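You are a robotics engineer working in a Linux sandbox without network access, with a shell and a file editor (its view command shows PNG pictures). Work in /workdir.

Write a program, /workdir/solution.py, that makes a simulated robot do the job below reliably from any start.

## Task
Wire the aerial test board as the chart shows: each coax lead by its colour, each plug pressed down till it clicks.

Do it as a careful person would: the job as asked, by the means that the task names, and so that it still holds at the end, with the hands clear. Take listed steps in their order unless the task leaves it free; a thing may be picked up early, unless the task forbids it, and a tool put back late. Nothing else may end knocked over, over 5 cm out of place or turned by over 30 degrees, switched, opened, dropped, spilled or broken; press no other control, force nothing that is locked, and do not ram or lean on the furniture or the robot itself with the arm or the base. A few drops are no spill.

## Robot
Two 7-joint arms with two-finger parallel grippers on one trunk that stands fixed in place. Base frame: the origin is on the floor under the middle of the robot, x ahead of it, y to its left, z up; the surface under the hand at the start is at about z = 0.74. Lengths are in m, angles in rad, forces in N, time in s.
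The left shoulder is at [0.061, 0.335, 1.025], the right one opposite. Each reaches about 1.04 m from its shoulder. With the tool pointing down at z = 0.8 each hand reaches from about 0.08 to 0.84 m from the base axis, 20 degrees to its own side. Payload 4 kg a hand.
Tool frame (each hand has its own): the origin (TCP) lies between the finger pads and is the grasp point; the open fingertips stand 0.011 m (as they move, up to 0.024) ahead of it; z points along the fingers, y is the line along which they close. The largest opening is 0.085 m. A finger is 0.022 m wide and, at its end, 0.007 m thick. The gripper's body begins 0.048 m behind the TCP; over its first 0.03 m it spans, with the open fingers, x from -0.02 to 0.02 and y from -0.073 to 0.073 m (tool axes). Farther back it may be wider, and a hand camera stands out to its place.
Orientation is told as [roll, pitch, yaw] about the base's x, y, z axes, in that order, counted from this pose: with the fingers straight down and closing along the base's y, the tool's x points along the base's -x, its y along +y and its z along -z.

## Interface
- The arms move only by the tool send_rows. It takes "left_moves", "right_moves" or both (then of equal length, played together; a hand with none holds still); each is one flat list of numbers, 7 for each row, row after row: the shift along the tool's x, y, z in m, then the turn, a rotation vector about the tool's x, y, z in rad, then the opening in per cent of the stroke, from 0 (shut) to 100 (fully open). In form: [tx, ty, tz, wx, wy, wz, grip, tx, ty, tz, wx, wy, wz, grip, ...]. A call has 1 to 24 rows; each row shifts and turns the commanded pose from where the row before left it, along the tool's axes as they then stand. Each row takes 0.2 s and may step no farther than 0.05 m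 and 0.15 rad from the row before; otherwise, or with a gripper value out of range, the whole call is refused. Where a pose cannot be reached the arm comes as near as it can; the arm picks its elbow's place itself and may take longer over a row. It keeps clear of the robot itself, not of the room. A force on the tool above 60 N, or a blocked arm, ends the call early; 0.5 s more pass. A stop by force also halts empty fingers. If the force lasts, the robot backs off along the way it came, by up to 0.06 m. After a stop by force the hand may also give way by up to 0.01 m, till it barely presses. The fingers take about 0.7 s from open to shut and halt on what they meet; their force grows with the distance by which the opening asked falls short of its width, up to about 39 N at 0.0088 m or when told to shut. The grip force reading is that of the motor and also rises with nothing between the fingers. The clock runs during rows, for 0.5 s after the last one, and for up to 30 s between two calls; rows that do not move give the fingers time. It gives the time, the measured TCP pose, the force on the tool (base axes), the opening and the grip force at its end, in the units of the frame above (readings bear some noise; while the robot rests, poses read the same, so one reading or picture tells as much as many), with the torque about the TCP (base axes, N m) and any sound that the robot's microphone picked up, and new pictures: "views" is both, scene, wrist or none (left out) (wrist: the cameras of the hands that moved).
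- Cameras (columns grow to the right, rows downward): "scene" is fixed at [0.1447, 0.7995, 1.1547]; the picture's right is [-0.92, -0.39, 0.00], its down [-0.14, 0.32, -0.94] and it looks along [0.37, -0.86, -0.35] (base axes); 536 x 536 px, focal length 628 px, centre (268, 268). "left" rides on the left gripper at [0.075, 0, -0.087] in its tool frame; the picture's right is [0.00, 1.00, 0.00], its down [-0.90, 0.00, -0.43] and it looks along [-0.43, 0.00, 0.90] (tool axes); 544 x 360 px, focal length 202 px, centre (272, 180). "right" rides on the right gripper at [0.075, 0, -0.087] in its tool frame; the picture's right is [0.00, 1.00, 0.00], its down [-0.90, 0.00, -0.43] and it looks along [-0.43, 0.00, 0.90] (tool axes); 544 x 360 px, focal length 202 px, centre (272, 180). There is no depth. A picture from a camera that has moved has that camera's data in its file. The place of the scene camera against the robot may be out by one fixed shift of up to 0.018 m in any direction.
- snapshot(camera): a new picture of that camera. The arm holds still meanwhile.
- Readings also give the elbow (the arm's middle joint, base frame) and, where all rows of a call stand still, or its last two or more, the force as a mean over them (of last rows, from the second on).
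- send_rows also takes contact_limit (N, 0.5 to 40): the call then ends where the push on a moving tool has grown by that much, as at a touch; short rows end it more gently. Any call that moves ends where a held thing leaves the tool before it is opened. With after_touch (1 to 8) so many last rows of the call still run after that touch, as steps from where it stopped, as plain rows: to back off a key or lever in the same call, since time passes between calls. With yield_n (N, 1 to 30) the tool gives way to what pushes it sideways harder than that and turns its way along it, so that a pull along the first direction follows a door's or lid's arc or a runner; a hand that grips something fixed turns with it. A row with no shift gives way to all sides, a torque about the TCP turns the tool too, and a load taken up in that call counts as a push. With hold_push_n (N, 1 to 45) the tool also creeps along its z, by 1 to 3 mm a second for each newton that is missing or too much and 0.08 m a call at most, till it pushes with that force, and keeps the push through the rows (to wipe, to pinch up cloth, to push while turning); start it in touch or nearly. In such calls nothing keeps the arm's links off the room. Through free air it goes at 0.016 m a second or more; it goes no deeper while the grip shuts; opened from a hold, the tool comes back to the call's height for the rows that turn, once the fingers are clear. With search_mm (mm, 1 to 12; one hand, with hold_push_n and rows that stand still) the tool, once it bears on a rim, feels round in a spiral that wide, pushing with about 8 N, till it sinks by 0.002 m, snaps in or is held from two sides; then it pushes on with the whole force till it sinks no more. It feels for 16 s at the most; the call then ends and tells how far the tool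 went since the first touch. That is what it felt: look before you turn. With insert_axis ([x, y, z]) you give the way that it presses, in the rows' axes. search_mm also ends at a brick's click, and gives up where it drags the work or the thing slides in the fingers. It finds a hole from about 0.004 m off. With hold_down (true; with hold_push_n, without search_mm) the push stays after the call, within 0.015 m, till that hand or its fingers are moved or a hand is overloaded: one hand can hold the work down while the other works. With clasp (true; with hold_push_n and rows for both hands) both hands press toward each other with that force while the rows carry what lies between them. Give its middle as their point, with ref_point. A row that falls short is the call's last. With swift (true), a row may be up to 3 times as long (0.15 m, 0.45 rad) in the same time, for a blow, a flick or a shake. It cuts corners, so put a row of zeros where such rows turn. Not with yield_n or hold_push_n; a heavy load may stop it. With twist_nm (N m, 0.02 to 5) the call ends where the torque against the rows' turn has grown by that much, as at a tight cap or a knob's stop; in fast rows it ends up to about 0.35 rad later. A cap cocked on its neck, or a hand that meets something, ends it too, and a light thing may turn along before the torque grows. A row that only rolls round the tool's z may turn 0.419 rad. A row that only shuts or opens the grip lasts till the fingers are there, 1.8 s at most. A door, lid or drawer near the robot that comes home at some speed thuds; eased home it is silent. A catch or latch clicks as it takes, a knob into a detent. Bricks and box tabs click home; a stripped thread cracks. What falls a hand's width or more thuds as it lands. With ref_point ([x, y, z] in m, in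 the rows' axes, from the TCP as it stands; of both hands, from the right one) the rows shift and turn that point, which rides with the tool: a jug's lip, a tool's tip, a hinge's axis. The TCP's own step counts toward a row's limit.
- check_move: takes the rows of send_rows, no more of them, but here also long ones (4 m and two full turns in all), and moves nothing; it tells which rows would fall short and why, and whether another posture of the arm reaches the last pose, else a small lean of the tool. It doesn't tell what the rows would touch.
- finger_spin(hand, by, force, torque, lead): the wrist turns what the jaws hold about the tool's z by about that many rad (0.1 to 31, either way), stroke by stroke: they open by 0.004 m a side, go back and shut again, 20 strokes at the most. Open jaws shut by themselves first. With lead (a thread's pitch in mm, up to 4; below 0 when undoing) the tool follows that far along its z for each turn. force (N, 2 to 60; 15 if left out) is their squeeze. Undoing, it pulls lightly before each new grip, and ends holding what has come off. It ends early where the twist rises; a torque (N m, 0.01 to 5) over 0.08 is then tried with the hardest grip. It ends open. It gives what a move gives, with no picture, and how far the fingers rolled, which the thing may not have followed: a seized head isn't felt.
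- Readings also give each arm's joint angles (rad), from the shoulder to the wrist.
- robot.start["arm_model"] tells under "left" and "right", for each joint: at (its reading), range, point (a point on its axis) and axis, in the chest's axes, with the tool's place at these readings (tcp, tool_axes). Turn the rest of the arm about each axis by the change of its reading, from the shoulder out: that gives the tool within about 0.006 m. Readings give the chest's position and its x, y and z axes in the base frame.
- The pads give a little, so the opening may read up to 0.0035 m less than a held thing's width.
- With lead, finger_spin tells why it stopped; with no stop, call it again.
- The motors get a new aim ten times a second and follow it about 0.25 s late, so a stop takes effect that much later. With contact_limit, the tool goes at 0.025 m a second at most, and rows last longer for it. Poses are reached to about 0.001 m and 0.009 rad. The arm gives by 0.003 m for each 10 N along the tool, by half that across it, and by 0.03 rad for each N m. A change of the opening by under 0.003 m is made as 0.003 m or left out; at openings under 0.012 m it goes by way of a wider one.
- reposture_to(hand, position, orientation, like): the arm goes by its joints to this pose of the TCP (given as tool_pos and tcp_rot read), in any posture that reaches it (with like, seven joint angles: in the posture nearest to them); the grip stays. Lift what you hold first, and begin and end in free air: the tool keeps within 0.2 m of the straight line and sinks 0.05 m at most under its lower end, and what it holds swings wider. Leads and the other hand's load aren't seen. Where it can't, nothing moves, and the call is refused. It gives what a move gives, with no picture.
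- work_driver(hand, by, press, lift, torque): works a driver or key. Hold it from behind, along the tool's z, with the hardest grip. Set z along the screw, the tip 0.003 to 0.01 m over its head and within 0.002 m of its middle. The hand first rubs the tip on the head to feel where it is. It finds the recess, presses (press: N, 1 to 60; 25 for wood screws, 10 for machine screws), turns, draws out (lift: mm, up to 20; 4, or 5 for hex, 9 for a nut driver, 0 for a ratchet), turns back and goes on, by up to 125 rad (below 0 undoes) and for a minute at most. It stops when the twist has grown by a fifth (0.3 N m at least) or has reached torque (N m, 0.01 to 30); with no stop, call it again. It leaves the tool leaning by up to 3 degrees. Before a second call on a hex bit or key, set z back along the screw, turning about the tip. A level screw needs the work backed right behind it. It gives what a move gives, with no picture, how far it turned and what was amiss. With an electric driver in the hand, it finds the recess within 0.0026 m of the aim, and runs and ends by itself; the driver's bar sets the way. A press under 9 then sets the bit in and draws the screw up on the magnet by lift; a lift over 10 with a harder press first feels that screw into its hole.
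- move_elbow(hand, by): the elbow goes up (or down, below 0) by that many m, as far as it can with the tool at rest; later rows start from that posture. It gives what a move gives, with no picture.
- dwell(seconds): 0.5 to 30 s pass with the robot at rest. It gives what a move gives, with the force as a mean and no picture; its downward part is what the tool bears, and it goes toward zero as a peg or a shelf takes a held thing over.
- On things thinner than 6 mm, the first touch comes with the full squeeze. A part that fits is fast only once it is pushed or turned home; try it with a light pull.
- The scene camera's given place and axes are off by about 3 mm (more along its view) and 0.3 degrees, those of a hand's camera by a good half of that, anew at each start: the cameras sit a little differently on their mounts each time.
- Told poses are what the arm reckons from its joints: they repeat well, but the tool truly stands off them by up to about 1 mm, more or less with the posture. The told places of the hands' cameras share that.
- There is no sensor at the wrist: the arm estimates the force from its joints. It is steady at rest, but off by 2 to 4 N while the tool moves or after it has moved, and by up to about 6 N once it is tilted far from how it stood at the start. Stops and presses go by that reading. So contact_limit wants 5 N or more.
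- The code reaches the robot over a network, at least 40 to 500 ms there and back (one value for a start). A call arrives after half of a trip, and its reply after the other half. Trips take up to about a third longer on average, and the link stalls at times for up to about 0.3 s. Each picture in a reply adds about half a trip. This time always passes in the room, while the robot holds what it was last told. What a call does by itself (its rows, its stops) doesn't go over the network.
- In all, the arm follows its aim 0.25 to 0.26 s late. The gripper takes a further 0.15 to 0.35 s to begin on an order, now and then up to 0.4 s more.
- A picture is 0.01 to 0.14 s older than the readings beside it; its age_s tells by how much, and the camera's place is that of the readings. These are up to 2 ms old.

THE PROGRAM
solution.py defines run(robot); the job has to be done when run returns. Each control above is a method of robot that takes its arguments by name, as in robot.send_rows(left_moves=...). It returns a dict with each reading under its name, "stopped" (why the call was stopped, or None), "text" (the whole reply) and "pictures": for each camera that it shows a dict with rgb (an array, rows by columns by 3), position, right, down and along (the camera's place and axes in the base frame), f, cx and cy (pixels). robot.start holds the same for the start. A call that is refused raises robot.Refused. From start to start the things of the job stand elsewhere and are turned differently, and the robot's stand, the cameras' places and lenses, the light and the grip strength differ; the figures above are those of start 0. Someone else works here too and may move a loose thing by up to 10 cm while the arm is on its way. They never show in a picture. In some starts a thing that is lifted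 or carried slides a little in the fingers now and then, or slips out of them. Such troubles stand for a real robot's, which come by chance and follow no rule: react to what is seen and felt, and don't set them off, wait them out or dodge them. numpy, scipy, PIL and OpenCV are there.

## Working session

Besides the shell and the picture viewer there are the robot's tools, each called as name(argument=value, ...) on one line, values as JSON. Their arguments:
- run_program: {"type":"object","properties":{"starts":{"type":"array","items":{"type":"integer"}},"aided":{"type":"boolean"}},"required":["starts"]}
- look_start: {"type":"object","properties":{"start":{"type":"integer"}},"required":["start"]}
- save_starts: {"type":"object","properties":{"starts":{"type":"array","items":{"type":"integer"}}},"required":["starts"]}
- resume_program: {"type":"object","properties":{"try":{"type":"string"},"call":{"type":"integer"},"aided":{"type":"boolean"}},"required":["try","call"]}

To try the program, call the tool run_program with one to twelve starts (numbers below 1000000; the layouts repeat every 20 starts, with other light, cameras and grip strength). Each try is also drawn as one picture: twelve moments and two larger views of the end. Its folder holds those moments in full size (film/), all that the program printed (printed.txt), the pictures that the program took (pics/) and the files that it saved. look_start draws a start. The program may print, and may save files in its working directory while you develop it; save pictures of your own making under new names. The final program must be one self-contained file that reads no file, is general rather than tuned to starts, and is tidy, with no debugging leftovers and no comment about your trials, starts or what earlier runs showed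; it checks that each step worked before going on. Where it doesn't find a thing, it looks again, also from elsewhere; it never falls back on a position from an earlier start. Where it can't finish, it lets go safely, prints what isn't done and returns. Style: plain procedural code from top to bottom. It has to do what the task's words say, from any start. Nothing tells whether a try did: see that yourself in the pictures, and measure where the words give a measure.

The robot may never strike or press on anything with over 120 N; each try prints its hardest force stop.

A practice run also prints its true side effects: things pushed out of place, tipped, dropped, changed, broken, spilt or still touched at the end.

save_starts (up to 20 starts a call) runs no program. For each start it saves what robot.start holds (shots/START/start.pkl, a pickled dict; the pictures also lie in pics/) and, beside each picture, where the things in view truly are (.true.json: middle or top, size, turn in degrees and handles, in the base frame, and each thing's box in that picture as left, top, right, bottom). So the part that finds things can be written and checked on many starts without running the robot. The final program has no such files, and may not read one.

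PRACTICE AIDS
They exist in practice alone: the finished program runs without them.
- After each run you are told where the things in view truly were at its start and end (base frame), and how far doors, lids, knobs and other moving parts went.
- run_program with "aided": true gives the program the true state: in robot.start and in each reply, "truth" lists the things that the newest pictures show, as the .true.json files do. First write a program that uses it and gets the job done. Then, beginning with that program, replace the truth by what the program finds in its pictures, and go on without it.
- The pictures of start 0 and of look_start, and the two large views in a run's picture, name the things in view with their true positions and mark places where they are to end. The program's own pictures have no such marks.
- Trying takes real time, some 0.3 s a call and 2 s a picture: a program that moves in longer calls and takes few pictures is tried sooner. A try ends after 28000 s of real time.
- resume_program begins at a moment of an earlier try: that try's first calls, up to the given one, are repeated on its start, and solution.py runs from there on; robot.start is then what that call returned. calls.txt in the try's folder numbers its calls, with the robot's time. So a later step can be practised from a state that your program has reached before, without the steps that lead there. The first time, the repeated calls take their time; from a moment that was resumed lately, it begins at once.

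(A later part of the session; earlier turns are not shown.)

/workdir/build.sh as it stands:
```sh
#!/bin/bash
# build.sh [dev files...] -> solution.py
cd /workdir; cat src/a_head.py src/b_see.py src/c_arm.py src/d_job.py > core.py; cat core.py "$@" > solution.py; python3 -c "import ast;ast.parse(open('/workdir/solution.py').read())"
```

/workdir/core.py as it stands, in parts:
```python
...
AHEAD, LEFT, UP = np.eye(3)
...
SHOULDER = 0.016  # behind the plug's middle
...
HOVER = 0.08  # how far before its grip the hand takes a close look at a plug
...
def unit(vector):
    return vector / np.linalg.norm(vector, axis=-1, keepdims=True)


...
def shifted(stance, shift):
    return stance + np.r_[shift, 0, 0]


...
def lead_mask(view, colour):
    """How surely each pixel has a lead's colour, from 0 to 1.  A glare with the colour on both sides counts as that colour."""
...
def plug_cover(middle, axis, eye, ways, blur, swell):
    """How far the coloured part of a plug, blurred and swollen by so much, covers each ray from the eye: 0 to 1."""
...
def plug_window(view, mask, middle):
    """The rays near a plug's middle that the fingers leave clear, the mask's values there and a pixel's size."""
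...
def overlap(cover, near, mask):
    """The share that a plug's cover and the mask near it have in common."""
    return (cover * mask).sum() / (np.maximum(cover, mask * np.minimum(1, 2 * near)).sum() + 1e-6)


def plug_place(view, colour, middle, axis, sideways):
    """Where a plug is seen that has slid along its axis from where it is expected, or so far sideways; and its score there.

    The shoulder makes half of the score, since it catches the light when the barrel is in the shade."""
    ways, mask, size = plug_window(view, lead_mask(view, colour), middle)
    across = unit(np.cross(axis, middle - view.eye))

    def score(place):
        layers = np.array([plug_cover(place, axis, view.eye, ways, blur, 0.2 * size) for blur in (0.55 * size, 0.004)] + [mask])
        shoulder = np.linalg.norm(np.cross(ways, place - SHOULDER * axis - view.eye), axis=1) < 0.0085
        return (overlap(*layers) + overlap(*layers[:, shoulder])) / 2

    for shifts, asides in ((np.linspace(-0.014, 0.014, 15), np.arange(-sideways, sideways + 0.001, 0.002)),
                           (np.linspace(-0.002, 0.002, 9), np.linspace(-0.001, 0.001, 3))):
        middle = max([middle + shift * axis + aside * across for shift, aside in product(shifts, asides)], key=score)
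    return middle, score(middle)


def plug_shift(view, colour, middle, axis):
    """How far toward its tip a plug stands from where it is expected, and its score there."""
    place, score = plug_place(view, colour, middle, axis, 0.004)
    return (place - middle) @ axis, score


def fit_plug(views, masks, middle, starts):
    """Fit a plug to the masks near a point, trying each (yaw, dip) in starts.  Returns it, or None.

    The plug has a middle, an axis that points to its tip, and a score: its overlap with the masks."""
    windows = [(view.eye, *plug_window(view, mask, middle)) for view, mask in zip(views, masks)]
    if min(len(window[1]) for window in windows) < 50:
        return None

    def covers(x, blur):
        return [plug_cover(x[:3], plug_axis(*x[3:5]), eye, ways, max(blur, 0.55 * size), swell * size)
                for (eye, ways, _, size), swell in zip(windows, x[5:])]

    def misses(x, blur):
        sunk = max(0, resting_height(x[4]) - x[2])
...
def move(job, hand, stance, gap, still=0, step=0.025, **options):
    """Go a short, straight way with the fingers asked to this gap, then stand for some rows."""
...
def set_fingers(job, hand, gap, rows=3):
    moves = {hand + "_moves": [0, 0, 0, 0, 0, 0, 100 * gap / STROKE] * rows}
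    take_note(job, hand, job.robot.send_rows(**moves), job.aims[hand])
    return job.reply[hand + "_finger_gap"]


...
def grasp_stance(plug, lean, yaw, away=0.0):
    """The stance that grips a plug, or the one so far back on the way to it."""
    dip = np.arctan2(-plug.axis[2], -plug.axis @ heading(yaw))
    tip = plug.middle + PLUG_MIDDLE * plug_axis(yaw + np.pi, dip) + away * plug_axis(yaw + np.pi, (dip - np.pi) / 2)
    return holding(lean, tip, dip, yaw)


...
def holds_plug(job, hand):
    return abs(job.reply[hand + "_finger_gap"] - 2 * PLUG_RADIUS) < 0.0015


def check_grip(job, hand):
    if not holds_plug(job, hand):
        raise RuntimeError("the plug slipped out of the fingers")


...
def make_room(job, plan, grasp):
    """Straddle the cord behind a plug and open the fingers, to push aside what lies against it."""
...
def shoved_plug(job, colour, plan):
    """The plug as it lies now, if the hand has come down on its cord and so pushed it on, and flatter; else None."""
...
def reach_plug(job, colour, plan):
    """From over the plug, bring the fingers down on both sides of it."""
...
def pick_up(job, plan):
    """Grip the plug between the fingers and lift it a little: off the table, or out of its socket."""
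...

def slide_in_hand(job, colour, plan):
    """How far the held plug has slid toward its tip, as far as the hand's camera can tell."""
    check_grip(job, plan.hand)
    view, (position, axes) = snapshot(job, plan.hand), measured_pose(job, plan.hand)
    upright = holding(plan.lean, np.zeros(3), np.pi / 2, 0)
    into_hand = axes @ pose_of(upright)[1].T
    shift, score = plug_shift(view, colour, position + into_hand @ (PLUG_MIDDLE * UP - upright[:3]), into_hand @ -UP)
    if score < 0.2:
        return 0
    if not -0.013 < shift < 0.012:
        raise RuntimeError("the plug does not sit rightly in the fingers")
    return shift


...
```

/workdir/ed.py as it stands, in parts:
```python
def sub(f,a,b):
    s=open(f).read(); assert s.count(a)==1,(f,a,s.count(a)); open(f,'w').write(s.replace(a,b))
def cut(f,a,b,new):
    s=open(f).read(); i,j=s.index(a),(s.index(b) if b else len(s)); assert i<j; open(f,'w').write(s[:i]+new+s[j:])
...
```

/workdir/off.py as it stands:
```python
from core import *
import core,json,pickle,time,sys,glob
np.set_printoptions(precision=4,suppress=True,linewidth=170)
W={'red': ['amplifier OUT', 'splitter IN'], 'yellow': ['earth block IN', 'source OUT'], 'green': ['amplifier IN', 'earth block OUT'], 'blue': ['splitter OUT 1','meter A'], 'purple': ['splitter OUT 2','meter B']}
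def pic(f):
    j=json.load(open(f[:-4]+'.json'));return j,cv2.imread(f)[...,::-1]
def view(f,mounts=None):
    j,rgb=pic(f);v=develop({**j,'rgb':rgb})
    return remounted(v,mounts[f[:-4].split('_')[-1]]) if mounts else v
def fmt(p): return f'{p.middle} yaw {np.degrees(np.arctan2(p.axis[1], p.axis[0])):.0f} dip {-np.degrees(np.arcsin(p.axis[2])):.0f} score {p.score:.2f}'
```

```bash
cd /workdir && cut -c1-220 runs/036_start75/log.txt; ls runs/036_start75/pics; python3 pp.py 036
```

```text
[   3.7 #1]    repo r [0.4047, -0.2554, 1.1351] [-18.  -7.   2.] F [-1.5, 1.1, -1.7] gap 0.0853 G 0.0   Q [ 0.43  0.09 -0.08  1.53  0.34  1.56  2.63]
[   6.6 #2]    repo r [0.2802, -0.3598, 1.1702] [ 0.  0. -0.] F [-0.5, 1.2, -0.1] gap 0.0853 G 0.0   Q [ 1.1  -0.4   0.73  1.66  0.26  1.77  2.78]
[   9.2 #3]    repo l [0.4848, -0.0311, 0.9125] [ 0.  0. 14.] F [-2.1, 1.6, -0.9] gap 0.0853 G 0.0   Q [ 0.41  0.77 -0.56  1.27  0.41  1.22  1.9 ]
[   9.2 #4]    snap left pic 1 []
[  12.0 #5]    repo l [0.4614, -0.0024, 0.9128] [ 0.  0. 63.] F [-1.3, 2.6, -1.4] gap 0.0853 G 0.0   Q [ 0.68  0.62 -0.02  1.44  0.01  1.09  1.35]
[  12.0 #6]    snap left pic 2 []
[  15.0 #7]    repo l [0.4536, -0.0339, 0.8947] [ 4.  1. 11.] F [-3.3, 1.1, -0.3] gap 0.0853 G 0.1   Q [ 0.51  0.77 -0.47  1.3   0.36  1.23  1.94]
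[  17.6 #8]    repo l [0.4785, -0.0674, 0.9128] [  0.   0. -34.] F [-1.4, 1.6, -3.0] gap 0.0853 G 0.1   Q [ 0.37  0.91 -0.88  1.18  0.67  1.35  2.55]
[  17.6 #9]    snap left pic 3 []
[  17.6 #9] fit_board [ 0.3927 -0.0547  0.25  ] {'left': 0, 'right': 0}
[  21.8 #10]    repo l [0.4761, -0.0146, 0.913] [ 0.  0. 39.] F [-2.6, 1.6, -1.7] gap 0.0853 G 0.1   Q [ 0.6   0.66 -0.15  1.36  0.1   1.13  1.7 ]
[  21.8 #11]    snap left pic 4 []
[  21.8 #11] fit_board [ 0.3927 -0.0547  0.25  ] {'left': 0, 'right': 0}
[  25.1 #12]    repo l [0.4856, -0.0502, 0.9124] [ -0.   0. -10.] F [-3.6, 2.3, 1.2] gap 0.0853 G 0.0   Q [ 0.4   0.83 -0.67  1.21  0.5   1.26  2.25]
[  25.1 #13]    snap left pic 5 []
[  25.1 #13] fit_board [ 0.3927 -0.0547  0.25  ] {'left': 0, 'right': 0}
[  25.1 #13] PRINT stopped: the sockets were not found
[  28.8 #14]    repo l [0.4336, 0.163, 1.1475] [ 21. -14. -10.] F [0.2, -0.4, -3.9] gap 0.0853 G 0.1   Q [0.77 0.18 0.04 1.42 0.42 1.54 2.53]
[  31.7 #15]    repo l [0.2801, 0.4, 1.1697] [ 0.  0. -0.] F [-2.1, 0.7, -0.1] gap 0.0853 G 0.0   Q [ 1.2  -0.48  0.82  1.65  0.35  1.82  2.79]
[  31.7 #15] PRINT not done: no lead is wired
[  31.7 #15] END real 20
000_left.json
000_left.png
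000_right.json
000_right.png
000_scene.json
000_scene.png
005_left.json
005_left.png
008_left.json
008_left.png
012_left.json
012_left.png
014_left.json
014_left.png
017_left.json
017_left.png
## 036_start57
#21 pur R splOUT2 c4.1 38/-0>-60 land-126 nat-24 OK-1
#57 pur [r0.14 b+18 t-41 d16] R metB c2.8 45/13>-60- SH SH F R OK22
#126 blu R splOUT1 c6.1 38/17>-45 land-108 nat-27 OK-1
#163 blu [r0.13 b+1 t-44 d30] R metA c3.2 45/28>-60- SH !plug does not sit rightly in the
#206 blu R metA c4.8 45/70>-60- F OK-2
#247 yel L srcOUT c1.5 45/25>15 land84 nat+21 OK-2
#284 yel [r0.11 b-21 t+54 d39] L earIN c7.8 45/-42>0+ F OK-2
#319 red L ampOUT c8.0 45/28>15 land84 nat+21 OK-1
#353 red [r0.17 b-8 t+38 d17] L splIN c11.3 38/-58>-0+ OK1
#388 gre R ampIN c4.1 31/-26>-0 land72 nat+18 OK-0
#427 gre [r0.11 b+33 t+81 d15] L earOUT c2.9 38/-27>0+ F OK0 !done: all leads are wired as the
## 036_start58
#21 pur R splOUT2 c2.7 38/-10>-60 land-114 nat-36 OK-5
#60 pur [r0.14 b+22 t-41 d15] R metB c2.6 45/25>135+ SH SH s3.5 F R UNCL
#112 pur REPRESS meter B R !plug in meter B did not click
#124 pur REPRESS meter B thud#125 !plug in meter B did not click
#134 pur - - - - AGAIN R None c3.6 38/-60>-0 pop#167
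#181 pur NONE NONE !no hand can take a plug
#185 pur NONE NONE !no hand can take a plug
#189 pur NONE !no hand can take a plug
#193 pur NONE NONE !no hand can take a plug
#197 blu R splOUT1 c2.1 38/-13>-45 land-102 nat-33 OK-8
#232 blu [r0.13 b+19 t-48 d16] R metA c2.7 38/30>135+ SH s-11.0 F s-9.5 F s-10.5 F !plug did not go into its socket
#299 blu R metA c2.8 38/30>135+ SH s-10.5 F s-10.5 F s-11.0 F OK-7
#355 yel L srcOUT c7.5 45/-29>-135 land132 nat+3 OK-3
#393 yel [r0.16 b+9 t-29 d32] R earIN c7.5 45/-77>-45+ SH SH SH SH !fingers did not get round the pl
#427 yel R earIN c7.1 45/-80>-30+ OK-1
#463 red L ampOUT c4.8 45/-10>15 land84 nat+21 OK-6
#501 red [r0.14 b-13 t+45 d31] L splIN c11.8 45/-51>-15+ OK-3
#537 gre L ampIN c9.3 38/-31>-135 land126 nat+9 F OK-2
#591 gre [r0.11 b+51 t-25 d20] L earOUT c3.4 45/-80>0+ OK-2
#634 pur R splOUT2 c15.7 38/84>90 land-36 nat-144 OK-1
#669 pur [r0.11 b-7 t+30 d-0] NONE AGAIN R splOUT2 c17.8 38/75>135 land-72 nat-48 pop#682 F OK-1
#701 pur [r0.12 b-15 t+63 d-0] NONE AGAIN R None c4.6 45/105>0 pop#718
#733 pur - R splOUT2 c22.6 38/-2>90 land-54 nat-126 F OK-3
#779 pur [r0.13 b-25 t+39 d-0] NONE AGAIN R splOUT2 c22.6 38/120>90 land126 nat+24 pop#793 F OK-3
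#816 pur [r0.18 b+67 t+133 d11] R metB c4.1 45/80>120+ F OK-8 !done: all leads are wired as the
## 036_start59
#20 pur R splOUT2 c2.8 38/-4>-45 land-108 nat-27 OK-2
#55 pur [r0.12 b+17 t-47 d18] R metB c2.8 45/25>120+ SH SH F OK-1
#100 blu R splOUT1 c5.8 38/37>-30 land-102 nat-18 OK-8
#139 blu [r0.14 b+9 t-39 d38] R metA c3.6 45/39>-60- OK-5
#174 yel L srcOUT c1.5 38/12>30 land96 nat+24 F OK-3
#209 yel [r0.09 b-17 t+38 d84] R earIN c5.4 45/0>0+ OK-4
#245 red L ampOUT c5.2 45/5>30 land96 nat+24 F OK-9
#283 red [r0.14 b-20 t+39 d21] L splIN c8.0 38/-45>0+ F OK-3
#320 gre L ampIN c10.4 38/-17>-135 land126 nat+9 OK-7
#359 gre [r0.10 b+53 t-22 d17] R earOUT c2.9 38/-76>-0+ OK-4 !done: all leads are wired as the
## 036_start60
#21 pur R splOUT2 c3.3 38/25>-45 land-114 nat-21 OK-2
#54 pur [r0.13 b+6 t+7 d43] R metB c4.1 45/73>-60- SH s-5.0 R UNCL
#109 pur REPRESS meter B !plug in meter B did not click
#120 pur - - R metB c2.6 38/-138>-60+ SH SH SH SH !fingers did not get round the pl
#170 pur AGAIN R None c4.1 45/-60>-0 pop#183
#195 pur R splOUT2 c12.3 45/18>-45 land-108 nat-27 SH SH R UNCL
#246 pur REPRESS splitter OUT 2 !plug in splitter OUT 2 did not c
#258 pur [r0.14 b+7 t-1 d-0] R splOUT2 c9.8 45/71>-105 land-36 nat+21 F OK-2
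#298 pur [r0.16 b-7 t-57 d-0] R metB c4.7 31/87>300+ OK-1
#333 blu R splOUT1 c5.8 38/-3>-45 land-108 nat-27 OK-2
#372 blu [r0.12 b+17 t-46 d22] R metA c5.8 31/26>-60- OK-1
#407 yel L srcOUT c2.1 45/6>30 land102 nat+18 OK-1
#445 yel [r0.13 b-21 t+39 d18] L earIN c7.1 38/-39>15+ OK-1
#481 red L ampOUT c6.6 31/-24>15 land84 nat+21 OK-1
#516 red [r0.17 b+0 t+44 d25] L splIN c11.4 38/-52>0+ OK-1
#552 gre L ampIN c3.6 31/74>15 land84 nat+21 OK0
#586 gre [r0.14 b-10 t+47 d16] L earOUT c3.1 38/-49>0+ OK-1 !done: all leads are wired as the
## 036_start61
#20 pur R splOUT2 c6.9 38/22>-45 land-108 nat-27 OK-1
#56 pur [r0.13 b+12 t-46 d18] R metB c10.3 45/26>-60- SH SH F R UNCL
#110 pur REPRESS meter B !plug in meter B did not click
#119 pur R metB c1.7 45/-94>-45+ OK-2
#160 blu R splOUT1 c5.4 38/-5>-45 land-108 nat-27 OK-1
#198 blu [r0.13 b+22 t-40 d40] R metA c4.0 45/32>-60- OK-0
#232 yel L srcOUT c1.7 45/1>15 land72 nat+33 OK-1
#269 yel [r0.16 b-7 t+40 d25] L earIN c7.6 45/-68>15+ OK-2
#305 red L ampOUT c7.5 45/13>15 land84 nat+21 OK0
#340 red [r0.18 b-11 t+34 d16] L splIN c11.3 38/-62>-0+ OK0
#377 gre L ampIN c4.5 31/-34>15 land84 nat+21 OK-0
#416 gre [r0.14 b-4 t+38 d29] L earOUT c8.6 38/-58>-0+ F OK-0 !done: all leads are wired as the
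## 036_start62
#23 pur R splOUT2 c3.4 38/-14>-45 land-114 nat-21 OK-2
#58 pur [r0.11 b+25 t-48 d32] R metB c3.1 45/18>135+ F OK-8
#95 blu R splOUT1 c5.6 38/15>-45 land-108 nat-27 OK-3
#135 blu [r0.14 b+7 t-40 d38] R metA c3.5 45/32>-60- OK-7
#170 yel L srcOUT c3.7 38/1>45 land120 nat+15 F OK-5
#206 yel [r0.18 b-14 t+23 d33] L earIN c7.3 45/-37>15+ OK-6
#240 red L ampOUT c3.4 45/10>15 land84 nat+21 F !plug does not sit rightly in the
#284 red [r0.23 b-12 t+149 d-0] L ampOUT c8.7 45/53>30 land102 nat+18 F OK-8
#318 red - - - [r0.03 b-38 t-33 d2] AGAIN R ampOUT c9.8 45/0>15 land102 nat+33 pop#350 OK-4
#367 red [r0.04 b-4 t-15 d27] L splIN c9.6 31/-91>-0+ SH SH SH SH !fingers did not get round the pl
#408 red NONE AGAIN R None c4.0 38/-15>0 pop#422
#436 red R splIN c20.3 45/-3>-30 land-90 nat-30 OK-9
#470 red [r0.18 b+10 t+21 d-0] NONE AGAIN L ampOUT c21.7 45/-15>-135 land126 nat-6 pop#486 OK-8
#505 red [r0.19 b-11 t+8 d-0] L splIN c3.3 31/-46>-0+ F F R OK30
#564 gre L ampIN c4.4 31/-1>15 land84 nat+21 F s-4.0 R UNCL
#623 gre REPRESS amplifier IN !plug in amplifier IN did not cli
#633 gre [r0.01 b+88 t+137 d6] L ampIN c8.0 31/-45>15 land60 nat+45 F OK2
#673 gre [r0.14 b-39 t-9 d23] NONE AGAIN L ampIN c6.7 45/-135>-135 land126 nat-21 pop#690 OK-0
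#707 gre [r0.07 b-18 t-14 d11] NONE AGAIN L None c3.9 38/-90>0 pop#720
#731 gre L ampIN c11.6 38/123>15 land96 nat+9 OK-0
#771 gre [r0.07 b-43 t-69 d18] L earOUT c10.2 31/-154>15+ SH SH SH SH !fingers did not get round the pl
#814 gre NONE AGAIN L ampIN c11.1 38/-120>-135 land120 nat-30 pop#829 OK-6
#848 gre [r0.12 b-35 t+82 d14] L earOUT c3.4 38/22>-0+ OK-6 !done: all leads are wired as the
## 036_start64
#20 pur R splOUT2 c5.5 45/-9>-75 land-114 nat-51 F OK-8
#58 pur [r0.19 b-7 t-45 d16] R metB c2.7 45/21>135+ F OK-1
#96 blu R splOUT1 c9.9 38/74>-60 land-108 nat-42 ROOM !fingers did not get round the pl
#122 blu [r0.27 b+32 t+2 d-0] R splOUT1 c7.2 38/74>-60 land-108 nat-42 OK-4
#159 blu [r0.11 b+25 t+71 d53] R metA c5.3 45/143>-60- OK-0
#195 yel L srcOUT c7.1 38/-17>-135 land132 nat+3 OK-2
#233 yel [r0.19 b+7 t-29 d14] R earIN c9.7 45/-77>-45+ OK-2
#269 red L ampOUT c4.6 45/8>15 land84 nat+21 OK-5
#310 red [r0.21 b-6 t+35 d18] L splIN c11.4 45/-61>0+ OK-1
#346 gre L ampIN c3.9 45/25>-0 land72 nat+18 OK-4
#380 gre [r0.13 b-13 t+48 d15] L earOUT c3.5 38/-60>-0+ OK-1 !done: all leads are wired as the
## 036_start67
#27 pur R splOUT2 c2.9 38/-33>-45 land-114 nat-21 OK-4
#63 pur [r0.14 b+16 t-44 d13] R metB c5.6 45/22>-60- SH SH s-4.0 F s-4.5 F s-5.0 F !plug did not go into its socket
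#142 pur R metB c6.4 45/4>-60- F F OK-7
#189 blu R splOUT1 c6.5 31/0>-30 land-102 nat-18 OK-3
#223 blu [r0.13 b+14 t-47 d24] R metA c5.1 38/31>-60- F OK-3
#258 yel NONE L None c1.1 8/-8>-0 SH
#289 yel L srcOUT c2.6 38/-2>-0 land66 nat+24 OK-1
#322 yel - - AGAIN L srcOUT c4.3 45/-15>45 land132 nat+18 pop#345 OK-1
#364 yel [r0.14 b-9 t+40 d9] L earIN c11.2 31/-8>30+ SH SH F F R UNCL
#431 yel REPRESS earth block IN !plug in earth block IN did not c
#442 yel NONE AGAIN L None c3.6 45/0>0 pop#462
#475 yel NONE L None c3.0 8/99>0 SH
#505 yel L srcOUT c9.7 31/0>-30 land60 nat+0 OK-1
#537 yel - - AGAIN L srcOUT c8.4 38/-60>30 land120 nat+30 !plug was not gripped cleanly
#564 red L ampOUT c5.3 45/34>30 land90 nat+30 SH SH SH !plug was not gripped cleanly
#597 red [r0.36 b+17 t+131 d-0] L ampOUT c8.7 38/22>30 land90 nat+30 ROOM !fingers did not get round the pl
#619 red [r0.34 b+17 t+116 d-0] L None c1.5 8/26>-0
#646 red L ampOUT c7.8 45/-135>30 land90 nat+30 !plug no longer lies where it was
#658 red [r0.34 b+13 t+125 d-0] L ampOUT c25.1 38/35>-135 land126 nat+9 SH SH F OK-6
#707 red [r0.13 b+113 t+137 d66] L splIN c5.2 45/75>0+ REF F OK-5
#756 gre L ampIN c3.4 31/-35>15 land84 nat+21 OK-0
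#790 gre [r0.18 b-1 t+19 d9] L earOUT c2.6 38/-77>0+ OK-1
#832 yel - AGAIN L srcOUT c15.3 45/-60>-45 land54 nat+21 !fingers did not get round the pl
#852 yel REF - AGAIN L srcOUT c15.3 45/-60>-45 land54 nat+21 pop#872 OK-3
#890 yel - -
## 036_start71
#24 pur R splOUT2 c1.9 38/-27>-45 land-108 nat-27 OK-1
#56 pur [r0.14 b+1 t-51 d17] R metB c9.7 45/21>135+ SH SH F F F !plug did not go into its socket
#137 pur R metB c8.4 38/14>135+ SH SH F F F !plug did not go into its socket
#208 pur AGAIN L None c4.6 38/0>0 pop#224
#239 pur L splOUT2 c8.7 45/54>-90 land-36 nat+36 OK-1
#277 pur [r0.15 b+2 t+81 d16] R metB c2.1 45/-135>-60+ OK-1
#310 blu R splOUT1 c6.2 38/-1>-30 land-102 nat-18 left the tool#330 !right arm was stopped: stopped (
#334 blu [r0.23 b-12 t-70 d-0] R splOUT1 c6.2 38/6>-30 land-102 nat-18 OK-1
#365 blu [r0.09 b+13 t+15 d75] R metA c6.1 45/93>-60- OK1
#399 yel L srcOUT c2.7 38/-13>30 land102 nat+18 OK-0
#436 yel [r0.18 b-6 t+27 d35] L earIN c11.1 45/-51>30+ OK-0
#471 red L ampOUT c5.2 45/-2>30 land102 nat+18 OK-0
#506 red [r0.14 b-5 t+53 d15] L splIN c3.2 38/-25>-0+ OK-1
#542 gre L ampIN c11.6 38/11>-75 land42 nat-27 OK0
#582 gre [r0.09 b-11 t+49 d13] L earOUT c20.9 31/-89>-345- F R OK27 !done: all leads are wired as the
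## 036_start72
#23 pur R splOUT2 c3.5 38/-29>-45 land-102 nat-33 OK-2
#56 pur [r0.14 b+11 t-47 d23] R metB c3.2 45/31>-60- SH SH R UNCL
#110 pur REPRESS meter B !plug in meter B did not click
#121 pur R metB c1.3 45/-96>-75+ F OK-2
#158 blu R splOUT1 c6.2 38/62>-45 land-108 nat-27 OK-1
#197 blu [r0.16 b+14 t-31 d27] R metA c3.3 45/41>-60- F F F OK-4
#259 yel L srcOUT c2.2 38/-2>30 land96 nat+24 OK-0
#297 yel [r0.11 b-17 t+56 d42] L earIN c7.7 45/-28>-15+ F OK-3
#332 red L ampOUT c4.3 31/19>15 land84 nat+21 OK0
#366 red [r0.20 b-2 t+31 d25] L splIN c11.5 38/-65>-0+ OK-2
#402 gre L ampIN c3.5 45/33>-0 land72 nat+18 OK-1
#437 gre [r0.14 b-15 t+37 d21] L earOUT c8.1 38/-71>-0+ OK-1 !done: all leads are wired as the
## 036_start73
#21 pur R splOUT2 c1.5 38/-35>-45 land-102 nat-33 thud#39 OK-2
#55 pur [r0.17 b+5 t-36 d19] R metB c2.5 45/42>135+ SH SH F F R UNCL thud#121
#121 pur REPRESS meter B !plug in meter B did not click
#132 pur R metB c4.8 31/-142>-240+ SH SH SH ROOM !fingers did not get round the pl
#169 pur AGAIN R None c3.8 38/-45>0 pop#183 !plug slipped out of the fingers
#187 pur R splOUT2 c12.2 31/-148>-60 land-24 nat+54 left the tool#204 !plug slipped out of the fingers
#208 pur [r0.04 b+47 t+55 d5] R splOUT2 c12.6 31/-149>-60 land-36 nat+66 OK-0
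#272 pur [r0.12 b-14 t-71 d22] R metB c2.7 45/73>120+ F OK-2
#308 blu R splOUT1 c5.7 38/29>-45 land-108 nat-27 OK-2
#348 blu [r0.14 b+6 t-43 d38] R metA c3.5 45/29>-60- OK-1
#383 yel L srcOUT c1.6 45/-8>15 land72 nat+33 OK-1
#420 yel [r0.16 b-7 t+42 d13] L earIN c7.4 38/-66>15+ F R OK23
#475 red L ampOUT c5.6 45/-44>15 land84 nat+21 OK-1
#509 red [r0.13 b-8 t+44 d18] L splIN c8.3 38/-52>-0+ OK-2
#545 gre L ampIN c5.4 31/-7>15 land84 nat+21 OK-0
#585 gre [r0.11 b-0 t+19 d42] L earOUT c4.2 38/-77>-0+ SH SH SH SH !fingers did not get round the pl
#625 gre L earOUT c5.0 31/-57>-0+ OK-1 !done: all leads are wired as the
## 036_start75
```

```bash
cd /workdir && grep -h -E "SHOVED|STILL|SIGHT|INHAND|=== SEAT" runs/036_start{57,58,60,61,71,72}/log.txt | awk '/SIGHT/{s=$0} /SHOVED/{if(s){print s; s=""}; print; p=1} /STILL/{if(p)print} /INHAND/{if(p)print; p=0}' | cut -c1-200 | head -80
```

```text
[ 127.2 #69] SIGHT [ 0.3762 -0.3682  0.752 ] yaw -167 dip 18 score 0.91 ERR [ 0.2 -1.2  0. ] dyaw -14 truedip 18
[ 132.2 #73] SHOVED [ 0.3681 -0.3691  0.7491] yaw -167 dip 11 score 0.83 ERR [-7.9 -2.1 -2.9] dyaw -14 truedip 18 by [-8.  1. -3.]
[ 136.0 #77] SHOVED [ 0.3759 -0.3672  0.7472] yaw -167 dip 7 score 0.91 ERR [-0.1 -0.2 -4.8] dyaw -14 truedip 18 by [ 8. -0. -2.]
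[ 139.5 #81] STILL [ 0.3759 -0.3672  0.7472] yaw -167 dip 7 score 0.91 ERR [-0.1 -0.2 -4.8] dyaw -14 truedip 18 by None
[ 144.4 #84] INHAND off [ 1.7  0.1 -4.1] dip 19 want 7
[ 310.2 #176] SIGHT [ 0.3819 -0.3179  0.7561] yaw -153 dip 30 score 0.91 ERR [-0.1 -0.9  0.1] dyaw -7 truedip 32
[ 314.7 #180] SHOVED [ 0.3639 -0.326   0.7515] yaw -153 dip 18 score 0.61 ERR [-18.1  -9.   -4.5] dyaw -7 truedip 32 by [-20.   1.  -5.]
[ 318.5 #184] STILL [ 0.3639 -0.326   0.7515] yaw -153 dip 18 score 0.61 ERR [-18.1  -9.   -4.5] dyaw -7 truedip 32 by None
[ 323.5 #187] INHAND off [-17.2  -0.5 -13.7] dip 32 want 18
[ 137.3 #76] SIGHT [ 0.365  -0.374   0.7513] yaw -154 dip 16 score 0.91 ERR [-1.   0.  -0.7] dyaw -12 truedip 18
[ 141.6 #80] SHOVED [ 0.3576 -0.3776  0.7486] yaw -154 dip 10 score 0.83 ERR [-8.4 -3.6 -3.4] dyaw -12 truedip 18 by [-8. -0. -3.]
[ 144.9 #84] SHOVED [ 0.3649 -0.3741  0.747 ] yaw -154 dip 6 score 0.93 ERR [-1.1 -0.1 -5. ] dyaw -12 truedip 18 by [ 8. -0. -2.]
[ 148.2 #88] STILL [ 0.3649 -0.3741  0.747 ] yaw -154 dip 6 score 0.93 ERR [ 1.9  0.9 -5. ] dyaw -11 truedip 18 by None
[ 153.1 #91] INHAND off [ 5.6 -0.7 -1.5] dip 18 want 6
[ 451.6 #243] SIGHT [ 0.3861 -0.3159  0.7514] yaw -150 dip 17 score 0.91 ERR [ 0.1  0.1 -0.6] dyaw -14 truedip 18
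[ 456.3 #247] SHOVED [ 0.3799 -0.3197  0.7487] yaw -150 dip 10 score 0.81 ERR [-6.1 -3.7 -3.3] dyaw -14 truedip 18 by [-7. -0. -3.]
[ 459.6 #251] STILL [ 0.3799 -0.3197  0.7487] yaw -150 dip 10 score 0.81 ERR [-6.1 -3.7 -3.3] dyaw -14 truedip 18 by None
[ 464.2 #254] INHAND off [-5.2 -0.1 -7.3] dip 19 want 10
[ 603.4 #310] SIGHT [ 0.3872 -0.3161  0.751 ] yaw -150 dip 16 score 0.90 ERR [-0.8 -0.1 -0. ] dyaw -18 truedip 18
[ 607.7 #314] SHOVED [ 0.3808 -0.3198  0.7484] yaw -150 dip 9 score 0.80 ERR [-7.2 -3.8 -2.6] dyaw -18 truedip 18 by [-7. -0. -3.]
[ 611.1 #318] STILL [ 0.3808 -0.3198  0.7484] yaw -150 dip 9 score 0.80 ERR [-7.2 -3.8 -2.6] dyaw -18 truedip 18 by None
[ 615.8 #321] INHAND off [-5.8 -0.4 -6.4] dip 18 want 9
[ 817.8 #406] SIGHT [0.3746 0.1477 0.7556] yaw 103 dip 29 score 0.91 ERR [-1.4  0.7 -1.4] dyaw -18 truedip 35
[ 822.2 #410] SHOVED [0.3731 0.1541 0.7512] yaw 103 dip 17 score 0.83 ERR [-2.9  7.1 -5.8] dyaw -18 truedip 35 by [-7. -0. -4.]
[ 825.9 #414] SHOVED [0.3743 0.1439 0.7484] yaw 103 dip 10 score 0.87 ERR [-0.7 -1.1 -6.6] dyaw -11 truedip 24 by [10. -1. -3.]
[ 829.3 #418] SHOVED [0.3734 0.1525 0.7467] yaw 103 dip 6 score 0.86 ERR [-1.6  7.5 -8.3] dyaw -11 truedip 24 by [-8.  1. -2.]
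[ 833.4 #422] SHOVED [0.3742 0.1445 0.7457] yaw 103 dip 4 score 0.85 ERR [-1.8 -0.5 -9.3] dyaw -11 truedip 24 by [ 8. -1. -1.]
[ 879.0 #446] STILL [0.3742 0.1452 0.754 ] yaw 99 dip 24 score 0.92 ERR [-0.8  0.2 -1. ] dyaw -15 truedip 24 by None
[ 883.5 #449] INHAND off [ 0.2  0.2 -2.1] dip 24 want 24
[ 157.2 #70] SIGHT [ 0.4284 -0.3623  0.7588] yaw -107 dip 39 score 0.89 ERR [-1.6 -1.3 -0.2] dyaw 94 truedip 42
[ 163.2 #74] SHOVED [ 0.4154 -0.3615  0.7532] yaw -107 dip 24 score 0.69 ERR [-7.6 -7.5  5.2] dyaw 175 truedip -4 by [-3. 13. -6.]
[ 168.3 #78] STILL [ 0.4154 -0.3615  0.7532] yaw -107 dip 24 score 0.69 ERR [-4.6 -9.5  3.2] dyaw -174 truedip -15 by None
[ 174.3 #81] INHAND off [-9.5 -0.2 -0.2] dip -12 want 24
[ 323.8 #149] SIGHT [ 0.5825 -0.1679  0.8006] yaw 43 dip -7 score 0.86 ERR [1.5 0.1 1.6] dyaw -178 truedip 0
[ 330.0 #153] SHOVED [ 0.588  -0.1628  0.8017] yaw 43 dip -4 score 0.86 ERR [4.  3.2 2.7] dyaw -171 truedip 0 by [-7. -0.  1.]
[ 334.7 #157] SHOVED [ 0.5943 -0.1583  0.8024] yaw 43 dip -2 score 0.77 ERR [8.3 6.7 3.4] dyaw -166 truedip 0 by [-8.  1.  1.]
[ 339.3 #161] SHOVED [ 0.5861 -0.1618  0.8028] yaw 43 dip -1 score 0.78 ERR [0.1 3.2 3.8] dyaw -166 truedip 0 by [ 8. -3.  0.]
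[ 344.0 #165] SHOVED [ 0.5939 -0.1587  0.803 ] yaw 43 dip -1 score 0.77 ERR [7.9 6.3 4. ] dyaw -166 truedip 0 by [-8.  3.  0.]
[ 385.4 #184] INHAND off [-0.1 -0.1  0.5] dip 89 want 90
[ 430.7 #204] SIGHT [ 0.4525 -0.3437  0.7572] yaw -163 dip 33 score 0.91 ERR [-1.5  0.3  0.2] dyaw 55 truedip 34
[ 436.4 #208] SHOVED [ 0.4385 -0.348   0.7522] yaw -163 dip 20 score 0.64 ERR [-15.5  -4.   -4.8] dyaw 55 truedip 34 by [-15.  -0.  -5.]
[ 441.3 #212] SHOVED [ 0.4556 -0.3427  0.7489] yaw -163 dip 12 score 0.57 ERR [ 1.6  1.3 -8.1] dyaw 55 truedip 34 by [18.  0. -3.]
[ 446.2 #216] STILL [ 0.4556 -0.3427  0.7489] yaw -163 dip 12 score 0.57 ERR [ 1.6  1.3 -8.1] dyaw 55 truedip 34 by None
[ 452.0 #219] INHAND off [ 5.  -0.4 -5.8] dip 34 want 12
[ 128.2 #68] SIGHT [ 0.4059 -0.3122  0.7517] yaw -154 dip 17 score 0.90 ERR [-0.1 -0.2 -0.3] dyaw -12 truedip 19
[ 132.7 #72] SHOVED [ 0.3985 -0.3158  0.7488] yaw -154 dip 10 score 0.82 ERR [-7.5 -3.8 -3.2] dyaw -12 truedip 19 by [-8.  0. -3.]
[ 136.4 #76] SHOVED [ 0.4058 -0.3123  0.7471] yaw -154 dip 6 score 0.93 ERR [-0.2 -0.3 -4.9] dyaw -12 truedip 19 by [ 8.  0. -2.]
[ 140.0 #80] STILL [ 0.4058 -0.3123  0.7471] yaw -154 dip 6 score 0.93 ERR [-0.2 -0.3 -4.9] dyaw -11 truedip 18 by None
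[ 144.9 #83] INHAND off [ 2.  -0.7 -1.5] dip 19 want 6
[ 148.5 #72] SIGHT [ 0.3779 -0.2179  0.7514] yaw -160 dip 17 score 0.89 ERR [-1.1  0.1 -0.6] dyaw -13 truedip 18
[ 153.5 #76] SHOVED [ 0.3702 -0.2208  0.7487] yaw -160 dip 10 score 0.83 ERR [-8.8 -2.8 -3.3] dyaw -13 truedip 18 by [-8. -0. -3.]
[ 157.3 #80] SHOVED [ 0.3783 -0.2178  0.747 ] yaw -160 dip 6 score 0.92 ERR [-0.7  0.2 -5. ] dyaw -13 truedip 18 by [ 9.  0. -2.]
[ 161.0 #84] STILL [ 0.3783 -0.2178  0.747 ] yaw -160 dip 6 score 0.92 ERR [-0.7  0.2 -5. ] dyaw -13 truedip 18 by None
[ 166.1 #87] INHAND off [ 1.2 -0.2 -1.1] dip 19 want 6
[ 319.7 #148] SIGHT [ 0.3821 -0.2179  0.751 ] yaw -166 dip 16 score 0.88 ERR [-0.9  0.1 -1. ] dyaw -16 truedip 18
[ 324.4 #152] SHOVED [ 0.3716 -0.2217  0.7485] yaw -166 dip 9 score 0.73 ERR [-11.4  -3.7  -3.5] dyaw -16 truedip 18 by [-11.  -1.  -3.]
[ 328.1 #156] SHOVED [ 0.3825 -0.2178  0.7469] yaw -166 dip 6 score 0.72 ERR [-0.5  0.2 -5.1] dyaw -16 truedip 18 by [12.  1. -2.]
[ 331.8 #160] STILL [ 0.3825 -0.2178  0.7469] yaw -166 dip 6 score 0.72 ERR [-0.5  0.2 -5.1] dyaw -16 truedip 18 by None
[ 336.9 #163] INHAND off [ 0.7 -0.4 -2.1] dip 18 want 5
[ 130.4 #70] SIGHT [ 0.5178 -0.3731  0.7537] yaw -149 dip 23 score 0.91 ERR [-1.2 -1.1 -0.3] dyaw -10 truedip 26
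[ 134.3 #74] SHOVED [ 0.5074 -0.3794  0.75  ] yaw -149 dip 14 score 0.69 ERR [-11.6  -7.4  -4. ] dyaw -10 truedip 26 by [-12.  -0.  -4.]
[ 137.7 #78] SHOVED [ 0.5182 -0.3728  0.7478] yaw -149 dip 8 score 0.84 ERR [-0.8 -0.8 -6.2] dyaw -10 truedip 26 by [13.  0. -2.]
[ 141.3 #82] STILL [ 0.5182 -0.3728  0.7478] yaw -149 dip 8 score 0.84 ERR [-1.8 -0.8 -4.2] dyaw -10 truedip 21 by None
[ 146.0 #85] INHAND off [ 1.2  0.  -4.2] dip 21 want 8
```

```bash
cd /workdir && python3 -c "
from PIL import Image
ims=[Image.open(f'runs/036_start75/pics/{n}.png') for n in ['000_left','000_right','005_left','008_left']]
W=Image.new('RGB',(1088,720))
for i,im in enumerate(ims): W.paste(im,((i%2)*544,(i//2)*360))
W.save('v/v.png')"
```

```text
(no output)
```

View /workdir/v/v.png

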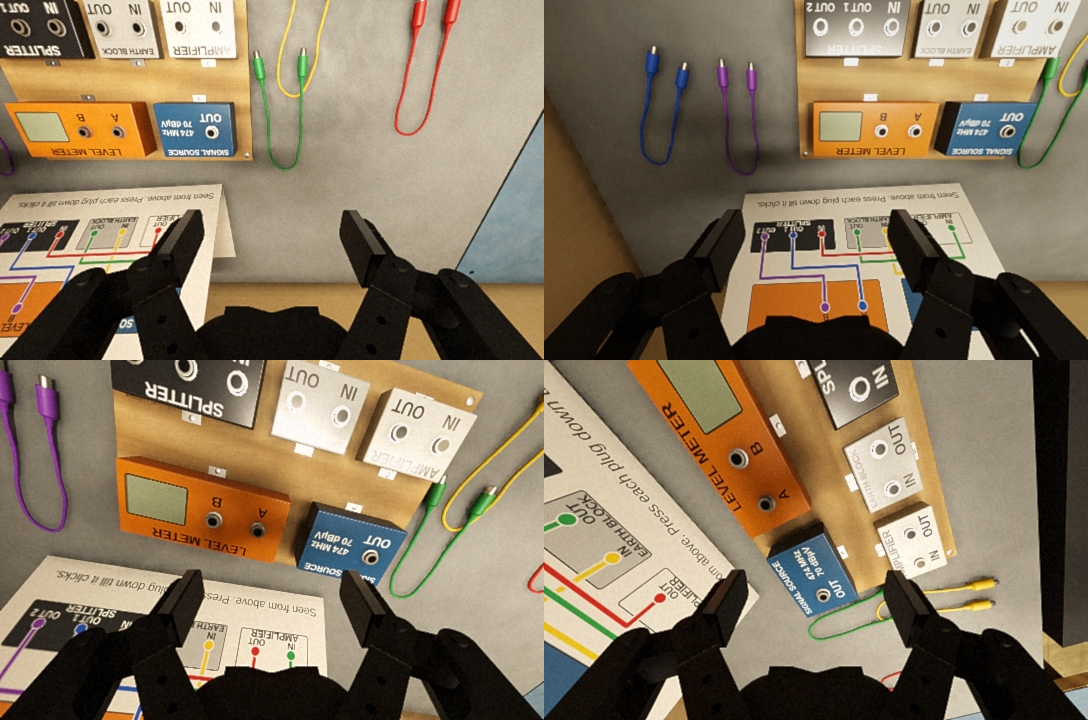

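```bash
cd /workdir && cat t_y.py | head -40; diff src_029/d_job.py src/d_job.py | head -150
```

```text
from core import *
import core,pickle,re,sys
from ds import *
import ds
np.set_printoptions(precision=3,suppress=True,linewidth=170)
def views_of(run,calls):
    P=pics('runs/'+run);out=[]
    L=open(f'runs/{run}/log.txt').read()
    for c in calls:
        m=re.search(rf'#{c}\].*snap (\w+) pic (\d+)',L);out.append((m[1],P[int(m[2])-1]))
    return out
def state(run,n):
    f=f'runs/{run}/state_{n}.pkl'
    if not os.path.exists(f): print('no state',f,file=sys.stderr);f=sorted(glob.glob(f'runs/{run}/state_*.pkl'),key=lambda f:abs(int(f.split('_')[-1][:-4])-n))[0]
    return SimpleNamespace(**pickle.load(open(f,'rb'))[0])
if __name__=='__main__':
    job=state('023_start1',157)
    for calls in ((183,185),(187,189)):
        V=[view(f,job.mounts) for h,f in views_of('023_start1',calls)]
        for v in V:
            for p in ([0.354,0.335,0.749],[0.355,0.292,0.749]):
                c,r=np.rint(project(v,np.array(p))).astype(int);s=np.s_[r-4:r+5,c-4:c+5]
                print(c,r,[np.percentile(x[s],[10,50,90]).round(2) for x in (v.hue,v.saturation,v.brightness,bench_mask(job,v,'yellow'))])
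        print([(p.middle,p.score) for p in find_plugs(job,V,'yellow')])
        cv2.imwrite('v/m%d.png'%calls[0],np.hstack([bench_mask(job,v,'yellow') for v in V])*255)
231c231
< def table_goals(job, colour, clutter):
---
> def table_goals(job, colour, clutter, chance):
233c233,234
<     others = np.vstack([points[:, :2] for other, points in clutter.items() if other != colour] + [(9, 9)])
---
>     others = np.vstack([points[:, :2] for other, points in clutter.items() if other != colour] + [(9, 9)]
>                        + [spot[:2] for other in HUES if other != colour and unwired(job, other) for spot in job.hints[other][:1]])
239,240c240,241
<             cost = (stance_cost(job, side_of(tip), holding(LEANS[0], tip, 0, 0), 0.03) + (v * side < 0)
<                     + 2 * ramp(cdist([tip[:2] + (0.03, 0)], others).min(), 0.07, 0.02))
---
>             cost = (stance_cost(job, side_of(tip), holding(LEANS[0], tip, 0, 0), 0.03) + (v * side < 0) + chance()
>                     + 2 * ramp(cdist([tip[:2] + (0.03, 0), tip[:2] + (0.12, 0)], others).min(), 0.08, 0.02))
250c251
<         return job.bends[plug.socket] - yaw
---
>         return job.bends.get(colour, yaw + np.pi / 2) - yaw
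337a339,343
> def check_grip(job, hand):
>     if not holds_plug(job, hand):
>         raise RuntimeError("the plug slipped out of the fingers")
> 
> 
381,387c387,412
< def pick_up(job, plan):
<     """From over the plug, grip it and lift it a little: off the table, or out of its socket."""
<     hand, grasp, source = plan.hand, grasp_stance(plan.plug, plan.lean, plan.side), plan.plug.socket
<     move(job, hand, grasp_stance(plan.plug, plan.lean, plan.side, HOVER - 0.01), plan.gap, still=2)
<     move(job, hand, grasp_stance(plan.plug, plan.lean, plan.side, 0.02), plan.gap)
<     if not move(job, hand, grasp, plan.gap, contact_limit=10):
<         if source is None:
---
> def shoved_plug(job, colour, plan):
>     """The plug as it lies now, if the hand has come down on its cord and so pushed it on, and flatter; else None."""
>     view, plug = snapshot(job, plan.hand), plan.plug
>     fits = [plug_place(view, colour, plug.middle - ahead * heading(plan.side), plug.axis, 0.012) for ahead in (0, 0.024)]
>     seen, score = max(fits, key=lambda fit: fit[1])
>     axis = plug_axis(bearing(plug.axis), -0.6 * np.arcsin(plug.axis[2]))
>     middle = at_height(view, project(view, seen), plug.middle[2] + PLUG_MIDDLE * (plug.axis[2] - axis[2]))
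>     if score > 0.5 and np.linalg.norm(project(view, seen) - project(view, plug.middle)) > 9:
>         return SimpleNamespace(middle=middle, axis=axis, score=score, socket=None)
>     return None
> 
> 
> def reach_plug(job, colour, plan):
>     """From over the plug, bring the fingers down on both sides of it."""
>     move(job, plan.hand, grasp_stance(plan.plug, plan.lean, plan.side, HOVER - 0.01), plan.gap, still=2)
>     for away in (0.02, 0.012, 0.012, 0.012):
>         grasp = grasp_stance(plan.plug, plan.lean, plan.side)
>         move(job, plan.hand, grasp_stance(plan.plug, plan.lean, plan.side, away), plan.gap)
>         down = move(job, plan.hand, grasp, plan.gap, contact_limit=10)
>         shoved = plan.plug.socket is None and -plan.plug.axis[2] < np.sin(STEEP) and shoved_plug(job, colour, plan)
>         if not shoved:
>             break
>         move(job, plan.hand, shifted(grasp, 0.012 * UP), plan.gap)
>         plan.plug = shoved
>     if shoved or not down:
>         if not shoved and plan.plug.socket is None:
389c414,419
<         raise RuntimeError("something was in the fingers' way")
---
>         raise RuntimeError("the fingers did not get round the plug")
> 
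> 
> def pick_up(job, plan):
>     """Grip the plug between the fingers and lift it a little: off the table, or out of its socket."""
>     hand, source = plan.hand, plan.plug.socket
394c424
<     move(job, hand, shifted(grasp, 0.04 * UP), 0, step=0.008)
---
>     move(job, hand, shifted(grasp_stance(plan.plug, plan.lean, plan.side), 0.04 * UP), 0, step=0.008)
398,399c428
<     if not holds_plug(job, hand):
<         raise RuntimeError("the plug slipped out of the fingers")
---
>     check_grip(job, hand)
404,405c433
<     if not holds_plug(job, plan.hand):
<         raise RuntimeError("the plug slipped out of the fingers")
---
>     check_grip(job, plan.hand)
412c440
<     if not -0.008 < shift < 0.012:
---
>     if not -0.013 < shift < 0.012:
487c515
<         if push_down(job, hand, 0.018, 8) > rim[2] - 0.0035:
---
>         if push_down(job, hand, 0.018, 8) > rim[2] - 0.0035 and holds_plug(job, hand):
488a517
>         check_grip(job, hand)
501d529
<     job.bends[plan.socket] = plan.goal[4] + plan.bend
537c565
< def put_down(job, plan, corners):
---
> def put_down(job, plan):
539c567
<     here = aimed_stance(job, plan.hand)
---
>     here, corners = aimed_stance(job, plan.hand), carry_corners(job, plan)
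556d583
<     corners = carry_corners(job, plan)
557a585
>         reach_plug(job, colour, plan)
559c587,588
<         follow(job, plan.hand, corners)
---
>         job.bends.pop(colour, None)
>         follow(job, plan.hand, carry_corners(job, plan))
560a590,591
>             if plan.plug.socket is None:
>                 job.bends[colour] = plan.goal[4] + plan.bend
569c600
<             put_down(job, plan, corners)
---
>             put_down(job, plan)
577c608,610
<     """Draw the plug out of a socket and seat it afresh; a loose second plug is set down anew on the way."""
---
>     """Draw the plug out of a socket and seat it afresh; a loose second plug is set down anew on the way.
> 
>     That needs the way in which the cord bends.  Where it is not known, the lead is laid out on the table instead."""
579,582c612,617
<     plan = choose_plan(without(job, name), colour, [plug], socket_goals(without(job, name), colour, clutter, chance), clutter, chance)
<     if plan is None:
<         raise RuntimeError(f"no hand can take the plug in {name}")
<     carry_out(job, colour, plan)
---
>     known = colour in job.bends or job.seated.issuperset(job.wiring[colour])
>     for goals in (socket_goals, table_goals) if known else (table_goals, socket_goals):
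>         plan = choose_plan(without(job, name), colour, [plug], goals(without(job, name), colour, clutter, chance), clutter, chance)
>         if plan:
>             return carry_out(job, colour, plan)
>     raise RuntimeError(f"no hand can take the plug in {name}")
596c631
<     plan = plan or choose_plan(job, colour, plugs, table_goals(job, colour, clutter), clutter, chance)
---
>     plan = plan or choose_plan(job, colour, plugs, table_goals(job, colour, clutter, chance), clutter, chance)
646c681
<         except RuntimeError as trouble:
---
>         except (RuntimeError, ValueError) as trouble:
```

```bash
cd /workdir && cat ed.py && cat > e3.py <<'EOF'
from ed import *
cut(D,'def shoved_plug(','def slide_in_hand(','''def pick_up(job, plan):
    """From over the plug, grip it and lift it a little: off the table, or out of its socket."""
    hand, grasp, source = plan.hand, grasp_stance(plan.plug, plan.lean, plan.side), plan.plug.socket
    move(job, hand, grasp_stance(plan.plug, plan.lean, plan.side, HOVER - 0.01), plan.gap, still=2)
    move(job, hand, grasp_stance(plan.plug, plan.lean, plan.side, 0.02), plan.gap)
    if not move(job, hand, grasp, plan.gap, contact_limit=10):
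        if source is None:
            make_room(job, plan, grasp)
        raise RuntimeError("something was in the fingers' way")
    set_fingers(job, hand, 0, 6)
    if not holds_plug(job, hand):
        raise RuntimeError("the plug was not gripped cleanly")
    pops = job.pops
    move(job, hand, shifted(grasp, 0.04 * UP), 0, step=0.008)
    if source and (job.pops > pops or holds_plug(job, hand)):
        job.seated.discard(source)
        job.home.discard(source)
    check_grip(job, hand)


''')
sub(D,'        reach_plug(job, colour, plan)\n','')
cut(B,'def plug_place(','def fit_plug(','''def plug_shift(view, colour, middle, axis):
    """How far toward its tip a plug stands from where it is expected, and its score there.

    The shoulder makes half of the score, since it catches the light when the barrel is in the shade."""
    ways, mask, size = plug_window(view, lead_mask(view, colour), middle)
    across, best = unit(np.cross(axis, middle - view.eye)), middle

    def score(place):
        layers = np.array([plug_cover(place, axis, view.eye, ways, blur, 0.2 * size) for blur in (0.55 * size, 0.004)] + [mask])
        shoulder = np.linalg.norm(np.cross(ways, place - SHOULDER * axis - view.eye), axis=1) < 0.0085
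        return (overlap(*layers) + overlap(*layers[:, shoulder])) / 2

    for shifts, asides in ((np.linspace(-0.014, 0.014, 15), np.linspace(-0.004, 0.004, 5)),
                           (np.linspace(-0.002, 0.002, 9), np.linspace(-0.001, 0.001, 3))):
        best = max([best + shift * axis + aside * across for shift, aside in product(shifts, asides)], key=score)
    return (best - middle) @ axis, score(best)


''')
EOF
python3 e3.py && grep -v -E "^_wrapf\('(shoved_plug|plug_place)'" dev.py > d2 && mv d2 dev.py && ./build.sh && grep -n "def pick_up" -A22 core.py | head -30; cat ds.py | head -40
```

```text
def sub(f,a,b):
    s=open(f).read(); assert s.count(a)==1,(f,a,s.count(a)); open(f,'w').write(s.replace(a,b))
def cut(f,a,b,new):
    s=open(f).read(); i,j=s.index(a),(s.index(b) if b else len(s)); assert i<j; open(f,'w').write(s[:i]+new+s[j:])
A,B,C,D=('src/'+x for x in('a_head.py','b_see.py','c_arm.py','d_job.py'))
1223:def pick_up(job, plan):
1224-    """From over the plug, grip it and lift it a little: off the table, or out of its socket."""
1225-    hand, grasp, source = plan.hand, grasp_stance(plan.plug, plan.lean, plan.side), plan.plug.socket
1226-    move(job, hand, grasp_stance(plan.plug, plan.lean, plan.side, HOVER - 0.01), plan.gap, still=2)
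1227-    move(job, hand, grasp_stance(plan.plug, plan.lean, plan.side, 0.02), plan.gap)
1228-    if not move(job, hand, grasp, plan.gap, contact_limit=10):
1229-        if source is None:
1230-            make_room(job, plan, grasp)
1231-        raise RuntimeError("something was in the fingers' way")
1232-    set_fingers(job, hand, 0, 6)
1233-    if not holds_plug(job, hand):
1234-        raise RuntimeError("the plug was not gripped cleanly")
1235-    pops = job.pops
1236-    move(job, hand, shifted(grasp, 0.04 * UP), 0, step=0.008)
1237-    if source and (job.pops > pops or holds_plug(job, hand)):
1238-        job.seated.discard(source)
1239-        job.home.discard(source)
1240-    check_grip(job, hand)
1241-
1242-
1243-def slide_in_hand(job, colour, plan):
1244-    """How far the held plug has slid toward its tip, as far as the hand's camera can tell."""
1245-    check_grip(job, plan.hand)
from off import *
import re,os
from t_f3 import mounts
def pics(run):
    return [f for f in sorted(glob.glob(run+'/pics/*.png'),key=lambda f:int(os.path.basename(f).split('_')[0])) if not os.path.basename(f).startswith('000')]
def sights(run,key='SIGHT'):
    """(colour, files, true middle, true dip, est middle, yaw, dip)"""
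    P=pics(run);out=[];last=[];colour=None
    for l in open(run+'/log.txt'):
        m=re.search(r'=== SEAT (\w+)',l)
        if m: colour=m[1]
        m=re.search(r'snap (left|right) pic (\d+)',l)
        if m: last=last[-1:]+[P[int(m[2])-1]]
        m=re.search(key+r' .*?\[(.*?)\] yaw (\S+) dip (\S+) score (\S+) ERR \[(.*?)\] dyaw \S+ truedip (\S+)',l)
        if m:
            e=np.array(m[1].split(),float);out.append((colour,list(last),e-np.array(m[5].split(),float)/1000,float(m[6]),e,float(m[2]),float(m[3])))
    return out
```

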